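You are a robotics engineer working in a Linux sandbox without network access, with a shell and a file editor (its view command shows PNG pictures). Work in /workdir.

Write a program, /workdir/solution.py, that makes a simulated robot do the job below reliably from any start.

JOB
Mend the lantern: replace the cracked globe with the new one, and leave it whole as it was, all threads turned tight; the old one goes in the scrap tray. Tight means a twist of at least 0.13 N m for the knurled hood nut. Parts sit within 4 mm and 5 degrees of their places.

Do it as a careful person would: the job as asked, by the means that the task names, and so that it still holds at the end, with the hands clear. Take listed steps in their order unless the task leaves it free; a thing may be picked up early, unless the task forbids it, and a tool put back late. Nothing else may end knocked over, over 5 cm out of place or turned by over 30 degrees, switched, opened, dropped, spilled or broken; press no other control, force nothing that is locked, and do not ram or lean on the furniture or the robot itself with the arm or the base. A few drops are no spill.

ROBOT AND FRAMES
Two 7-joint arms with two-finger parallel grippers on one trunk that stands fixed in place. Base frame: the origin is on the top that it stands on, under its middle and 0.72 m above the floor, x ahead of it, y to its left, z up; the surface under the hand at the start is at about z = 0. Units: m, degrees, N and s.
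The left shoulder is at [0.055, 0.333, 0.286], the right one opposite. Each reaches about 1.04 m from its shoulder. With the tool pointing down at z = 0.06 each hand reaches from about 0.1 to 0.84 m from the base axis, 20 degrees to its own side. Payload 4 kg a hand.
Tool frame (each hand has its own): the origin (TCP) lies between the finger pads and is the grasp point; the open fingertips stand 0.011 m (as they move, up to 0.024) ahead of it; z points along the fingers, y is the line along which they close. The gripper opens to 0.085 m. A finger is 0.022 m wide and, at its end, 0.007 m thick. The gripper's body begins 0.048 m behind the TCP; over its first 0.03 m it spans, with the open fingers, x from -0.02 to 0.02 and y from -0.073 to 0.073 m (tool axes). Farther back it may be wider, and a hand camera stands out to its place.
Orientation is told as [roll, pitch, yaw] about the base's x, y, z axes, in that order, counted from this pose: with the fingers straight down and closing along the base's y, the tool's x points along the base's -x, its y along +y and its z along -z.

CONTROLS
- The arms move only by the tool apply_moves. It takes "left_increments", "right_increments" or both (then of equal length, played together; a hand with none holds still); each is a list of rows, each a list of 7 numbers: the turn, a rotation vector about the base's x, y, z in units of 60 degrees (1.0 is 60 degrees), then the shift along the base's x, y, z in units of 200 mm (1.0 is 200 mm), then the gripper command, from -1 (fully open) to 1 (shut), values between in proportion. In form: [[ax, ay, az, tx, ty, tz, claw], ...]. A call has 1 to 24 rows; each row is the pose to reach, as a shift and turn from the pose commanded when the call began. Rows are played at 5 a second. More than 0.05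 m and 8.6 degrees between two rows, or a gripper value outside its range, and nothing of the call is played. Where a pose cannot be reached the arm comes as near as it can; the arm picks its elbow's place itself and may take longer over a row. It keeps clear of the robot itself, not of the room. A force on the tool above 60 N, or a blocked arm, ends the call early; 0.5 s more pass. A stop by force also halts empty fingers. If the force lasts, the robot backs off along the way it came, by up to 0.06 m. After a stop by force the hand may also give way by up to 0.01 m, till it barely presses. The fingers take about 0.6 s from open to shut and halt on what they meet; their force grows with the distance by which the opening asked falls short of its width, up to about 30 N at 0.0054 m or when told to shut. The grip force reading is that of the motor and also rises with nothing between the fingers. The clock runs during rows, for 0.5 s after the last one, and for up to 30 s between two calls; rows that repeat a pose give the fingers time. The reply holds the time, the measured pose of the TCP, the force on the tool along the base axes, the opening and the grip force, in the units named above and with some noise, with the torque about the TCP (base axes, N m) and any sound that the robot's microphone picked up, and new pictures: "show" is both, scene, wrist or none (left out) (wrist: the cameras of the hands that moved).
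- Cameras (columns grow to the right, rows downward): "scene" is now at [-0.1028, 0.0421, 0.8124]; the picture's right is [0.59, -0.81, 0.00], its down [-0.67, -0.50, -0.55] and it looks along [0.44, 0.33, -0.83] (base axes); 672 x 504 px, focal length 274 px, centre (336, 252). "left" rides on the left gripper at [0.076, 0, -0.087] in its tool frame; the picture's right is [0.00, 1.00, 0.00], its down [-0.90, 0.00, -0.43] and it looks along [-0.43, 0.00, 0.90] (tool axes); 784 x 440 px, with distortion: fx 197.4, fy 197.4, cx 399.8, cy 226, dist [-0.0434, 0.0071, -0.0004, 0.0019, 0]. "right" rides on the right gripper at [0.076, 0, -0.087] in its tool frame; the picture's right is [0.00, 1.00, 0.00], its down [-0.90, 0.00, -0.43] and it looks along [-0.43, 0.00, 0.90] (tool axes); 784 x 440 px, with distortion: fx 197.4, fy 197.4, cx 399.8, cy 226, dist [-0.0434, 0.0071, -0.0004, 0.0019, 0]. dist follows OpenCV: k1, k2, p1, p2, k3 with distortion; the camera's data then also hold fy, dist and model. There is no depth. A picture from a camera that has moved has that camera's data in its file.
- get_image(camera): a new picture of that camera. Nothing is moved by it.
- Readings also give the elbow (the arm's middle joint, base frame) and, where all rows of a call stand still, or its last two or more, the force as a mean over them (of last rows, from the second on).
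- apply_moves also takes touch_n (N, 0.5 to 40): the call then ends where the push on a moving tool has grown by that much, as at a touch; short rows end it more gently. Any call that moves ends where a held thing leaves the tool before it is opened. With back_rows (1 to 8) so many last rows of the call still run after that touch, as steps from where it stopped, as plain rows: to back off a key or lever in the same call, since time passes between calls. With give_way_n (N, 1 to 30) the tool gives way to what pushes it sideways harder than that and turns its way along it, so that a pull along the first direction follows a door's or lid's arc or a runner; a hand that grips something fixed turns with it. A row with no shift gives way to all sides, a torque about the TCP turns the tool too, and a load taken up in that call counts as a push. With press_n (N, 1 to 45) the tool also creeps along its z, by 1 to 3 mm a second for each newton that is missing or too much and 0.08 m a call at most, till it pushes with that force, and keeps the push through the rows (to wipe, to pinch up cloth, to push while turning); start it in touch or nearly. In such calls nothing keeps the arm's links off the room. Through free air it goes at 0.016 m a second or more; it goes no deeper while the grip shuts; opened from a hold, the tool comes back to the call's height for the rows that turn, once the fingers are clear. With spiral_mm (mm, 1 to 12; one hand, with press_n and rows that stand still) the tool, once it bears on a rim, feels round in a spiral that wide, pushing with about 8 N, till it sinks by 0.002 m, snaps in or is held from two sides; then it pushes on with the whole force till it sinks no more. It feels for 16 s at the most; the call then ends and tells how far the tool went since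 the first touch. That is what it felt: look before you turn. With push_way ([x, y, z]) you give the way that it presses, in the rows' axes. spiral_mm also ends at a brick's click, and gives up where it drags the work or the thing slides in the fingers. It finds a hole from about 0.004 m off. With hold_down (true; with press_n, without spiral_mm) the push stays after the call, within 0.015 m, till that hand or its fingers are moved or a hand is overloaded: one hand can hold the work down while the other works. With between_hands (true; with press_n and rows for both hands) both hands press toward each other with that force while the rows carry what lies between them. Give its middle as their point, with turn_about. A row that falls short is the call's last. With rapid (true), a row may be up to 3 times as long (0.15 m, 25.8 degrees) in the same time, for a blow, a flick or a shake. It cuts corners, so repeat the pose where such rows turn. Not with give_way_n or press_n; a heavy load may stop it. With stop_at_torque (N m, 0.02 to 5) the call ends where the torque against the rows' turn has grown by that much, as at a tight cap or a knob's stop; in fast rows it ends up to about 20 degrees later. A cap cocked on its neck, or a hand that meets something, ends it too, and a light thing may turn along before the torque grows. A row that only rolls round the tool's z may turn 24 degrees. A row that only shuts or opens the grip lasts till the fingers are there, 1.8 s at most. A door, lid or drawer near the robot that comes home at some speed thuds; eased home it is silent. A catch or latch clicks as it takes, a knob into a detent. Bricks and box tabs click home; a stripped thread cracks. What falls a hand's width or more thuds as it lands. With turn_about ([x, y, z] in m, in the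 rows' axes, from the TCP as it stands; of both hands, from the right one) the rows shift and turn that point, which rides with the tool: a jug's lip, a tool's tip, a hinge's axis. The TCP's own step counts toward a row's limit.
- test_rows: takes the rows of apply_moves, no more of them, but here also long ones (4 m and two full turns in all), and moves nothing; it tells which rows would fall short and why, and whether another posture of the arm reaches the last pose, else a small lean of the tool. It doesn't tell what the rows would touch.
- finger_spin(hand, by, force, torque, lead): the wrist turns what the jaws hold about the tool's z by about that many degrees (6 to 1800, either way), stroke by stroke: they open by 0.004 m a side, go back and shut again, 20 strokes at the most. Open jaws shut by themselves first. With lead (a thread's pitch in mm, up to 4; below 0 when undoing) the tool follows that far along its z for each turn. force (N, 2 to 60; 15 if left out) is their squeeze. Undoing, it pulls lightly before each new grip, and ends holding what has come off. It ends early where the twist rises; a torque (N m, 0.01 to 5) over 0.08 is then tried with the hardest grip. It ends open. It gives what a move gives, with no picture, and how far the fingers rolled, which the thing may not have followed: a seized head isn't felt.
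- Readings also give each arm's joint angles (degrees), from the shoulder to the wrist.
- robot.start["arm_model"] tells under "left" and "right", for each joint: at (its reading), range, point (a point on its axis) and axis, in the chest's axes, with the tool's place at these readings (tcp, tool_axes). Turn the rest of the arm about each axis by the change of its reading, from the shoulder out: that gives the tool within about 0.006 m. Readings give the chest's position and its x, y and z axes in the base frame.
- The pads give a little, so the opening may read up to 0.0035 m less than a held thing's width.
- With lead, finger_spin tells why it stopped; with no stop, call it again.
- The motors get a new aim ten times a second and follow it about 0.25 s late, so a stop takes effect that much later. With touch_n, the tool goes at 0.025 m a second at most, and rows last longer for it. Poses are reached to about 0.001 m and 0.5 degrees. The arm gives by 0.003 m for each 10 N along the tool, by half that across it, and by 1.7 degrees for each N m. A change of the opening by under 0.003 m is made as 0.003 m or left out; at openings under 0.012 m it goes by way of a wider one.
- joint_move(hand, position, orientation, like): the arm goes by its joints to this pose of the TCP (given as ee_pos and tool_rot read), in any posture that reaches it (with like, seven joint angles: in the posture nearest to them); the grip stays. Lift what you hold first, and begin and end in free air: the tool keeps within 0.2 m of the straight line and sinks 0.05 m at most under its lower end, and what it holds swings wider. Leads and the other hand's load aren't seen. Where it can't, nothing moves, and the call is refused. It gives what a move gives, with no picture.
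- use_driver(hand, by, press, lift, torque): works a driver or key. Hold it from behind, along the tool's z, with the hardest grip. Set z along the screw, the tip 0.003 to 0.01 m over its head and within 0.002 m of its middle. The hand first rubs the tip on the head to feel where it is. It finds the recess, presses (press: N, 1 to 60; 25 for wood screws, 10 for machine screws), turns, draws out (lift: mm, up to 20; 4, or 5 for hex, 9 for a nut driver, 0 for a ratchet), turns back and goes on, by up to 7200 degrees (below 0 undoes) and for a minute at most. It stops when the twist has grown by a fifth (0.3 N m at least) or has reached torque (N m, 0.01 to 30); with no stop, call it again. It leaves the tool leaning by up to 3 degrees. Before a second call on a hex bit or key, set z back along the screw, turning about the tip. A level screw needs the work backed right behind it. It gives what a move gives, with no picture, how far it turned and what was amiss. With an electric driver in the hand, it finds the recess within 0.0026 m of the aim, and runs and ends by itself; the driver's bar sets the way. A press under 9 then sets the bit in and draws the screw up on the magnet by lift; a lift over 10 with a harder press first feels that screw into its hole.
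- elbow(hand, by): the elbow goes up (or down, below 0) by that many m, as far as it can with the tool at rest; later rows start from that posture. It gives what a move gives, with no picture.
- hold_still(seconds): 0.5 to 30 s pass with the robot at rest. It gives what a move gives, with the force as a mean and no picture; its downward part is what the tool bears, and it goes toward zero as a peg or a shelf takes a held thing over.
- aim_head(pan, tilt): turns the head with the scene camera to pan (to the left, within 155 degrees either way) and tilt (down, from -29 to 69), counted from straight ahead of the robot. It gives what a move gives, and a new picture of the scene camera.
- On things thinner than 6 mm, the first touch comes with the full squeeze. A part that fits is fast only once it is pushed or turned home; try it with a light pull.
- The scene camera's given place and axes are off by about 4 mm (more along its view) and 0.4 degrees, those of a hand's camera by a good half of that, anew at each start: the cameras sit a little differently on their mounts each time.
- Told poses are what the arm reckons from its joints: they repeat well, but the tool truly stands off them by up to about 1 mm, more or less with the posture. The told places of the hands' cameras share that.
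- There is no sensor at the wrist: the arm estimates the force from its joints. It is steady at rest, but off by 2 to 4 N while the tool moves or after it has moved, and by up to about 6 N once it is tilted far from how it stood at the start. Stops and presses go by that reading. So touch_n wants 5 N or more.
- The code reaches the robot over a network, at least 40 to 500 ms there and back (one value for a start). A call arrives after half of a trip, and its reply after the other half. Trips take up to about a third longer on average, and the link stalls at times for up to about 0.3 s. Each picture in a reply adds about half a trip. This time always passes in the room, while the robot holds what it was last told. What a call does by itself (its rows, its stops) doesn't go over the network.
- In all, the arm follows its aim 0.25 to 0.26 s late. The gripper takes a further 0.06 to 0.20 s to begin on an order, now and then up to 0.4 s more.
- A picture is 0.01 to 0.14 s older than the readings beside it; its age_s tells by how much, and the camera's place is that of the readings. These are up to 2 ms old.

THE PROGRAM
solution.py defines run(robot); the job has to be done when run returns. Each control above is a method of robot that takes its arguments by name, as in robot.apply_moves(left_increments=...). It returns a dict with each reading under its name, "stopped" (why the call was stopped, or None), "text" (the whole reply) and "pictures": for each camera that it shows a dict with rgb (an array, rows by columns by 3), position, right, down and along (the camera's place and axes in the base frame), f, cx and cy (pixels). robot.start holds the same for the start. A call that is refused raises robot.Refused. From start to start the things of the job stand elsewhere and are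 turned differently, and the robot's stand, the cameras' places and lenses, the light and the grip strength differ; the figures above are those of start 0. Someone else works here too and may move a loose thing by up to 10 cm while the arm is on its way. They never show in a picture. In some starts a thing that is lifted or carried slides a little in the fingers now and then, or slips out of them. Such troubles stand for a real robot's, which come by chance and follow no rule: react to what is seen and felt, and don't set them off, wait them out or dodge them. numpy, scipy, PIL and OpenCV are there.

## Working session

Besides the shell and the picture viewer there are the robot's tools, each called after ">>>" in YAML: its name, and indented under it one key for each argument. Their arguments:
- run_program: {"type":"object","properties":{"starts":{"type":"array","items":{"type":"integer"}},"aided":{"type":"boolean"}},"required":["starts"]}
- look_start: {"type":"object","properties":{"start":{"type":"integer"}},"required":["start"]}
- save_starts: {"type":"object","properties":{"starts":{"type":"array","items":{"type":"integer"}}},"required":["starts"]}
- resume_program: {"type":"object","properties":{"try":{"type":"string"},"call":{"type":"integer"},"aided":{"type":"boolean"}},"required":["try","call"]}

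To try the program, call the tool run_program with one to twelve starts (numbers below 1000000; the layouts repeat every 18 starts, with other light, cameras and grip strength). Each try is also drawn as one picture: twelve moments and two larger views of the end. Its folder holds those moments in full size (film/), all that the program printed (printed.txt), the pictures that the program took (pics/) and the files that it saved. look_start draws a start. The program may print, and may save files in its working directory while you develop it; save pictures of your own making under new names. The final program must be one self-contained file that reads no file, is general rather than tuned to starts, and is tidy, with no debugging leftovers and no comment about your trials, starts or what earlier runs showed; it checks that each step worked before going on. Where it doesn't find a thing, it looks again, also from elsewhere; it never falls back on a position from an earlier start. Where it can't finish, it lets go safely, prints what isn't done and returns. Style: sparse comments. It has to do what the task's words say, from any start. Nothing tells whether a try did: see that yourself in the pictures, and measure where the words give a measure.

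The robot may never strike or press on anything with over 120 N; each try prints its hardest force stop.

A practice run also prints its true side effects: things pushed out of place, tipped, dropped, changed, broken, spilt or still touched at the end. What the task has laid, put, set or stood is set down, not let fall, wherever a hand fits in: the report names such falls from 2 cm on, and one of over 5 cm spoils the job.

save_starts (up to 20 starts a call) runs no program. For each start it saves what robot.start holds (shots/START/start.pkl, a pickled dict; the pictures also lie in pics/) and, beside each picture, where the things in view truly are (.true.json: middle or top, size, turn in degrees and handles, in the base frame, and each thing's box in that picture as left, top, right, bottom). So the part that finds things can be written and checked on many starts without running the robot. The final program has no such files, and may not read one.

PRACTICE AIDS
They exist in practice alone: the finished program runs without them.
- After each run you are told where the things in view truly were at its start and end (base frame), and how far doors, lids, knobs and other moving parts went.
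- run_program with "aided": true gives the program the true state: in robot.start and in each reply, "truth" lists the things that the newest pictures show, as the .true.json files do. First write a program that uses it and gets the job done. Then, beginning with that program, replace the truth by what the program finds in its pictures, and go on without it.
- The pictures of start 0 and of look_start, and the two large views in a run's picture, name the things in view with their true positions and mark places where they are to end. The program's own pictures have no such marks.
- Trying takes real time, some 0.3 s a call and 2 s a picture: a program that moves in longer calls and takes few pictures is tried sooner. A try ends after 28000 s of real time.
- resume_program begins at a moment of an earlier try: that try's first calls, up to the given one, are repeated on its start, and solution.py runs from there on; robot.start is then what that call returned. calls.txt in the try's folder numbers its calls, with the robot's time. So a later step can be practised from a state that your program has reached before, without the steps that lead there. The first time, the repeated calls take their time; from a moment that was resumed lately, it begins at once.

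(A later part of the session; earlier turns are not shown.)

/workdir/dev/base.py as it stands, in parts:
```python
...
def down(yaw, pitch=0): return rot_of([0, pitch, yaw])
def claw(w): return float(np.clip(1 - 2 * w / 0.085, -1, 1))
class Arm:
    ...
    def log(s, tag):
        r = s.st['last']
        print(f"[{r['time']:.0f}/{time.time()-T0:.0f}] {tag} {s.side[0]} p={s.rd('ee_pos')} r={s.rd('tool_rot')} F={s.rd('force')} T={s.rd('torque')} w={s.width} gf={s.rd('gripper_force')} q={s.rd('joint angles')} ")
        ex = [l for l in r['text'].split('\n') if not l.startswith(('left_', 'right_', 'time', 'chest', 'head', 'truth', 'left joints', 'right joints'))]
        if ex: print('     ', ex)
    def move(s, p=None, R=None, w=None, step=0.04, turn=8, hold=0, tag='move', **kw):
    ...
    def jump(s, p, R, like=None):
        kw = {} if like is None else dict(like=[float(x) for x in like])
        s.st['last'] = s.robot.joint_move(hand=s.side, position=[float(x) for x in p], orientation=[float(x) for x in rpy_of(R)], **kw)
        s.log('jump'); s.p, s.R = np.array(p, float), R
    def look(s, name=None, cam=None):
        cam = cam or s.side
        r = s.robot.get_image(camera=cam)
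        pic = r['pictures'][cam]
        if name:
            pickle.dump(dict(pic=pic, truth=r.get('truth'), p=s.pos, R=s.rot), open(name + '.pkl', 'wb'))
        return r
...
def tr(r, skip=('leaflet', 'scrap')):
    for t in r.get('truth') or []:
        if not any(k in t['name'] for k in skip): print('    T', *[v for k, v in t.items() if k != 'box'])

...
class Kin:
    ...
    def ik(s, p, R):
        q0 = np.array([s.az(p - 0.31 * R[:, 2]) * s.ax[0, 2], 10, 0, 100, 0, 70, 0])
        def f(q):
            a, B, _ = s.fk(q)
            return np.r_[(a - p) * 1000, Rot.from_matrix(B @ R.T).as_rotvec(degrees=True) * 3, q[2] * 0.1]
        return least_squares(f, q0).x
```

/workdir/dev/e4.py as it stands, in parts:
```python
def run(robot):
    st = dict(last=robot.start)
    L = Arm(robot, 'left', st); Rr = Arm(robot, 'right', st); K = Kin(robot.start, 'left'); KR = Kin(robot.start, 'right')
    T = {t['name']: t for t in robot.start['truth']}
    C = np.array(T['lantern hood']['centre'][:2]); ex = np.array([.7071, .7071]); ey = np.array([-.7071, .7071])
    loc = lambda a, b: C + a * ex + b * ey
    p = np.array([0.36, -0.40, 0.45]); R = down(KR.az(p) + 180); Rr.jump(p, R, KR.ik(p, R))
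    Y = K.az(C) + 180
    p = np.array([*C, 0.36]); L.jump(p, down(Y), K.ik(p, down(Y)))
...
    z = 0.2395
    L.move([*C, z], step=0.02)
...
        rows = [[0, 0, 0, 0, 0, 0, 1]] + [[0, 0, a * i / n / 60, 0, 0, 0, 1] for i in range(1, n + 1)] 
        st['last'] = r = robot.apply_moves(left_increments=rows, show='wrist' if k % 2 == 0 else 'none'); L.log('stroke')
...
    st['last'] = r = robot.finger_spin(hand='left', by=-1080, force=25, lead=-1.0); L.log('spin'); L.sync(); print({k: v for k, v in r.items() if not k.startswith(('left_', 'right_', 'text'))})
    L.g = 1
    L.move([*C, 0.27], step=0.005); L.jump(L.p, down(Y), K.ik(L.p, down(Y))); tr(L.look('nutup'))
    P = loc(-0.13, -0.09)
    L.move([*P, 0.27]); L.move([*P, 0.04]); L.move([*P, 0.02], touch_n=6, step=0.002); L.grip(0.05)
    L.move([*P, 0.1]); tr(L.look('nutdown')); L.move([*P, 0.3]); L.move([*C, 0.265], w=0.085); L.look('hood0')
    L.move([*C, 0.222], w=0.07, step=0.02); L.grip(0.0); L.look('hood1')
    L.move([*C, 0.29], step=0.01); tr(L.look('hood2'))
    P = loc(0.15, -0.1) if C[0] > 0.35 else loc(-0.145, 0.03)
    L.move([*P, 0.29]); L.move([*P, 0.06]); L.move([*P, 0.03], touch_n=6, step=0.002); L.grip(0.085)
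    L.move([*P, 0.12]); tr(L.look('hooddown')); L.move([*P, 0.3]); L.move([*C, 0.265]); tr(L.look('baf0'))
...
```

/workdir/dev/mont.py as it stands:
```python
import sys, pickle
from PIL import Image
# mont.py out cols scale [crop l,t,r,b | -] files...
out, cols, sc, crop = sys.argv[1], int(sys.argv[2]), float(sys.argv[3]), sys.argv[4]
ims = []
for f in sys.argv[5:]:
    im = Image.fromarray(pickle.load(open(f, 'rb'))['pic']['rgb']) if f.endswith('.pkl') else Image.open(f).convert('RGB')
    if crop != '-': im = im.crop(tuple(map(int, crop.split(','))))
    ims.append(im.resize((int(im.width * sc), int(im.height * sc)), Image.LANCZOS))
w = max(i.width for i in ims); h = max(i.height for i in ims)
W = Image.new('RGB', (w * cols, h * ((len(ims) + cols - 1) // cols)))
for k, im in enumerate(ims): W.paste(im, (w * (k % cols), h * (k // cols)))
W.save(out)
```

>>> run_program:
  starts: [4,12]
  aided: true

```text
start 4: the program crashed; ended at 30 s after 10 calls; force stops 0; side effects: none; picture: runs/005_start4/film.png
truly, at the start (base frame, m): globe middle [0.581, 0.36, 0.039], turned 144.0 degrees; globe guard middle [0.382, 0.212, 0.132], turned 45.0 degrees; lantern hood middle [0.382, 0.212, 0.195], turned 45.0 degrees; knurled hood nut middle [0.382, 0.212, 0.221], turned 45.0 degrees; cracked globe middle [0.382, 0.212, 0.129], turned 45.0 degrees; scrap top [0.184, -0.014, 0.004], turned 45.0 degrees; storm lantern middle [0.38, 0.21, 0.11], turned 45.0 degrees; lantern leaflet middle [0.407, 0.552, 0.133], turned 39.0 degrees; scrap tray middle [0.184, -0.014, 0.015], turned 45.0 degrees
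truly, at the end (base frame, m): globe middle [0.581, 0.36, 0.039], turned 144.0 degrees; globe guard middle [0.382, 0.212, 0.132], turned 45.0 degrees; lantern hood middle [0.382, 0.212, 0.195], turned 45.0 degrees; knurled hood nut middle [0.382, 0.212, 0.221], turned 45.0 degrees; cracked globe middle [0.382, 0.212, 0.129], turned 45.0 degrees; scrap top [0.184, -0.014, 0.004], turned 45.0 degrees; storm lantern middle [0.38, 0.21, 0.11], turned 45.0 degrees; lantern leaflet middle [0.407, 0.552, 0.133], turned 39.0 degrees; scrap tray middle [0.184, -0.014, 0.015], turned 45.0 degrees
ntre': [0.581, 0.36, 0.039], 'size': [0.081, 0.081, 0.078], 'yaw': 144.0, 'tilt': 0, 'foot_top_z': [0.0, 0.078]}, {'name': 'globe guard', 'centre': [0.382, 0.212, 0.132], 'size': [0.094, 0.094, 0.083], 'yaw': 45.0, 'tilt': 0, 'foot_top_z': [0.09, 0.173]}, {'name': 'lantern hood', 'centre': [0.382, 0.212, 0.195], 'size': [0.128, 0.128, 0.036], 'yaw': 45.0, 'tilt': 0, 'foot_top_z': [0.177, 0.213]}, {'name': 'knurled hood nut', 'centre': [0.382, 0.212, 0.221], 'size': [0.024, 0.024, 0.016], 'yaw': 45.0, 'tilt': 0, 'foot_top_z': [0.213, 0.229]}, {'name': 'cracked globe', 'centre': [0.382, 0.212, 0.129], 'size': [0.081, 0.081, 0.078], 'yaw': 45.0, 'tilt': 0, 'foot_top_z': [0.09, 0.168]}, {'name': 'scrap', 'top': [0.184, -0.014, 0.004], 'size': [0.144, 0.134], 'yaw': 45.0}, {'name': 'storm lantern', 'centre': [0.38, 0.21, 0.11], 'size': [0.133, 0.128, 0.221], 'yaw': 45.0, 'tilt': 0, 'foot_top_z': [0.0, 0.221]}, {'name': 'lantern leaflet', 'centre': [0.407, 0.552, 0.133], 'size': [0.42, 0.193, 0.265], 'yaw': 39.0, 'tilt': 0, 'foot_top_z': [0.0, 0.265]}], 'pictures': {}}
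[20/14] move l p=[0.3816, 0.2126, 0.2648] r=[0.2, -0.1, 69.9] F=[1.1, -1.7, 2.3] T=[0.36, 0.27, 0.05] w=0.0851 gf=0.1 q=[14.4, 7.9, -6.2, 106.2, 1.0, 66.1, 89.1] 
[23/17] move l p=[0.3816, 0.2119, 0.265] r=[-0.1, -0.2, 160.0] F=[0.1, -1.8, 0.4] T=[0.18, -0.02, -0.1] w=0.0851 gf=0.0 q=[67.5, 10.2, 55.8, 107.6, -9.0, 67.1, 11.5] 
[26/19] move l p=[0.3821, 0.2116, 0.2651] r=[0.0, 0.2, -110.1] F=[-0.4, -0.9, 1.5] T=[0.15, -0.06, 0.03] w=0.0851 gf=0.1 q=[85.2, 30.2, 96.1, 108.1, -30.7, 77.3, -50.6] 
[30/22] move l p=[0.3814, 0.2132, 0.2641] r=[0.0, 0.0, 54.1] F=[0.5, -1.1, 1.2] T=[0.15, 0.13, 0.02] w=0.0396 gf=0.0 q=[66.5, 68.8, 130.2, 108.1, -53.3, 117.4, -175.4] 
      ['left hand out of reach, approached as far as the arm can: row 9 (row 9: joint 6, 7 at its end (1 is at the shoulder); short by 0.001 m and 6.0 degrees)']
Traceback (most recent call last):
  File "solution.py", line 98, in run
    L.move([*C, 0.265], down(Y - 100), w=0.04, turn=20)
    ~~~~~~^^^^^^^^^^^^^^^^^^^^^^^^^^^^^^^^^^^^^^^^^^^^^
  File "solution.py", line 37, in move
    if 'out of reach' in r['text']: raise RuntimeError('short')
                                    ^^^^^^^^^^^^^^^^^^^^^^^^^^^
RuntimeError: short

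start 12: the program crashed; ended at 39 s after 21 calls; force stops 0; side effects: none; picture: runs/005_start12/film.png
truly, at the start (base frame, m): globe middle [0.514, 0.32, 0.039], turned -109.0 degrees; globe guard middle [0.311, 0.141, 0.132], turned 45.0 degrees; lantern hood middle [0.311, 0.141, 0.195], turned 45.0 degrees; knurled hood nut middle [0.311, 0.141, 0.221], turned 45.0 degrees; cracked globe middle [0.311, 0.141, 0.129], turned 45.0 degrees; scrap top [0.113, -0.085, 0.004], turned 45.0 degrees; storm lantern middle [0.309, 0.14, 0.11], turned 45.0 degrees; lantern leaflet middle [0.284, 0.541, 0.133], turned 36.0 degrees
truly, at the end (base frame, m): globe middle [0.514, 0.32, 0.039], turned -109.0 degrees; globe guard middle [0.313, 0.143, 0.132], turned 47.0 degrees; lantern hood middle [0.313, 0.142, 0.195], turned 47.0 degrees; knurled hood nut middle [0.313, 0.143, 0.221], turned 48.0 degrees; cracked globe middle [0.313, 0.142, 0.129], turned 47.0 degrees; scrap top [0.113, -0.085, 0.004], turned 45.0 degrees; storm lantern middle [0.311, 0.141, 0.11], turned 47.0 degrees; scrap tray middle [0.113, -0.085, 0.015], turned 45.0 degrees; lantern leaflet middle [0.284, 0.541, 0.133], turned 36.0 degrees
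7 at its end (1 is at the shoulder); short by 0.001 m and 22.0 degrees)']
[35/36] stroke l p=[0.3109, 0.1451, 0.2402] r=[-0.8, 0.2, 46.1] F=[3.2, -8.6, 3.9] T=[0.39, 0.06, 0.27] w=0.0239 gf=35.6 q=[82.8, 72.1, 133.9, 116.3, -51.2, 117.4, -175.8] 
      ['left hand out of reach, approached as far as the arm can: row 2 (row 2: joint 6, 7 at its end (1 is at the shoulder); short by 0.001 m and 22.0 degrees)']
    T lantern hood [0.311, 0.144, 0.196] [0.128, 0.128, 0.036] 46.0 1 [0.177, 0.215]
    T knurled hood nut [0.311, 0.145, 0.222] [0.024, 0.024, 0.016] 48.0 1 [0.214, 0.23]
    T storm lantern [0.31, 0.142, 0.111] [0.133, 0.128, 0.221] 46.0 1 [0.0, 0.223]
[36/38] stroke l p=[0.3109, 0.1466, 0.2402] r=[-1.0, 0.2, 46.4] F=[3.3, -7.6, 6.8] T=[0.2, -0.09, 0.09] w=0.0239 gf=35.9 q=[82.7, 72.0, 134.1, 116.6, -51.1, 117.2, -175.7] 
      ['left hand out of reach, approached as far as the arm can: row 2 (row 2: joint 6, 7 at its end (1 is at the shoulder); short by 0.001 m and 22.0 degrees)']
[37/41] stroke l p=[0.3103, 0.1477, 0.2407] r=[-1.3, 0.0, 46.7] F=[5.0, -8.4, 6.0] T=[0.27, 0.02, 0.05] w=0.0239 gf=35.5 q=[82.8, 71.9, 134.4, 116.9, -51.0, 117.1, -175.7] 
      ['left hand out of reach, approached as far as the arm can: row 2 (row 2: joint 6, 7 at its end (1 is at the shoulder); short by 0.001 m and 22.0 degrees)']
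    T lantern hood [0.311, 0.147, 0.196] [0.128, 0.128, 0.036] 47.0 1 [0.176, 0.216]
    T knurled hood nut [0.311, 0.147, 0.223] [0.024, 0.024, 0.016] 48.0 1 [0.214, 0.231]
    T storm lantern [0.31, 0.143, 0.112] [0.133, 0.128, 0.221] 47.0 1 [-0.001, 0.224]
[39/45] move l p=[0.3106, 0.1473, 0.2404] r=[-1.1, 0.0, 46.7] F=[-0.3, -1.8, -3.0] T=[0.43, -0.22, 0.2] w=0.036 gf=0.2 q=[82.8, 72.1, 134.3, 116.7, -51.1, 117.2, -175.9] 
      ['left hand out of reach, approached as far as the arm can: row 1 (row 1: joint 6, 7 at its end (1 is at the shoulder); short by 0.004 m and 14.0 degrees)']
Traceback (most recent call last):
  File "solution.py", line 108, in run
    L.move(R=down(Y - 60), w=0.036, turn=20)
    ~~~~~~^^^^^^^^^^^^^^^^^^^^^^^^^^^^^^^^^^
  File "solution.py", line 37, in move
    if 'out of reach' in r['text']: raise RuntimeError('short')
                                    ^^^^^^^^^^^^^^^^^^^^^^^^^^^
RuntimeError: short
```

```bash
cd /workdir; ls runs; grep -v "T globe\|T cracked" runs/005_start4/printed.txt | cut -c1-900 | head -90
```

```text
002_start0
003_start0
004_start0
005_start12
005_start4
[8/6] jump r p=[0.3593, -0.3996, 0.4496] r=[0.0, -0.1, 167.0] F=[0.7, -0.6, -0.1] T=[0.15, 0.27, 0.07] w=0.0851 gf=0.0 q=[1.2, -0.7, 14.3, 81.0, 0.1, 99.7, 0.2] 
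[16/12] jump l p=[0.382, 0.2123, 0.3599] r=[-0.2, 0.1, 159.9] F=[-0.4, -1.5, 1.9] T=[0.27, -0.02, 0.07] w=0.0851 gf=0.0 q=[20.6, 4.1, 0.6, 92.5, 0.1, 83.4, 0.2] 
{'stopped': None, 'text': "left hand would fall short: row 3 (row 3: the arm would meet the robot's body; short by 0.057 m and 0.0 degrees; no clear posture reaches the last pose from here)", 'left hand would fall short': "row 3 (row 3: the arm would meet the robot's body; short by 0.057 m and 0.0 degrees; no clear posture reaches the last pose from here)", 'truth': [{'name': 'globe', 'centre': [0.581, 0.36, 0.039], 'size': [0.081, 0.081, 0.078], 'yaw': 144.0, 'tilt': 0, 'foot_top_z': [0.0, 0.078]}, {'name': 'globe guard', 'centre': [0.382, 0.212, 0.132], 'size': [0.094, 0.094, 0.083], 'yaw': 45.0, 'tilt': 0, 'foot_top_z': [0.09, 0.173]}, {'name': 'lantern hood', 'centre': [0.382, 0.212, 0.195], 'size': [0.128, 0.128, 0.036], 'yaw': 45.0, 'tilt': 0, 'foot_top_z': [0.177, 0.213]}, {'name': 'knurled hood nut', 'centre': [0.382, 0.212, 0.221], 'size': [0.024, 0.024, 0.016], 'yaw': 45.0, 'ti
[20/14] move l p=[0.3816, 0.2126, 0.2648] r=[0.2, -0.1, 69.9] F=[1.1, -1.7, 2.3] T=[0.36, 0.27, 0.05] w=0.0851 gf=0.1 q=[14.4, 7.9, -6.2, 106.2, 1.0, 66.1, 89.1] 
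[23/17] move l p=[0.3816, 0.2119, 0.265] r=[-0.1, -0.2, 160.0] F=[0.1, -1.8, 0.4] T=[0.18, -0.02, -0.1] w=0.0851 gf=0.0 q=[67.5, 10.2, 55.8, 107.6, -9.0, 67.1, 11.5] 
[26/19] move l p=[0.3821, 0.2116, 0.2651] r=[0.0, 0.2, -110.1] F=[-0.4, -0.9, 1.5] T=[0.15, -0.06, 0.03] w=0.0851 gf=0.1 q=[85.2, 30.2, 96.1, 108.1, -30.7, 77.3, -50.6] 
[30/22] move l p=[0.3814, 0.2132, 0.2641] r=[0.0, 0.0, 54.1] F=[0.5, -1.1, 1.2] T=[0.15, 0.13, 0.02] w=0.0396 gf=0.0 q=[66.5, 68.8, 130.2, 108.1, -53.3, 117.4, -175.4] 
      ['left hand out of reach, approached as far as the arm can: row 9 (row 9: joint 6, 7 at its end (1 is at the shoulder); short by 0.001 m and 6.0 degrees)']
Traceback (most recent call last):
  File "solution.py", line 98, in run
    L.move([*C, 0.265], down(Y - 100), w=0.04, turn=20)
    ~~~~~~^^^^^^^^^^^^^^^^^^^^^^^^^^^^^^^^^^^^^^^^^^^^^
  File "solution.py", line 37, in move
    if 'out of reach' in r['text']: raise RuntimeError('short')
                                    ^^^^^^^^^^^^^^^^^^^^^^^^^^^
RuntimeError: short
```

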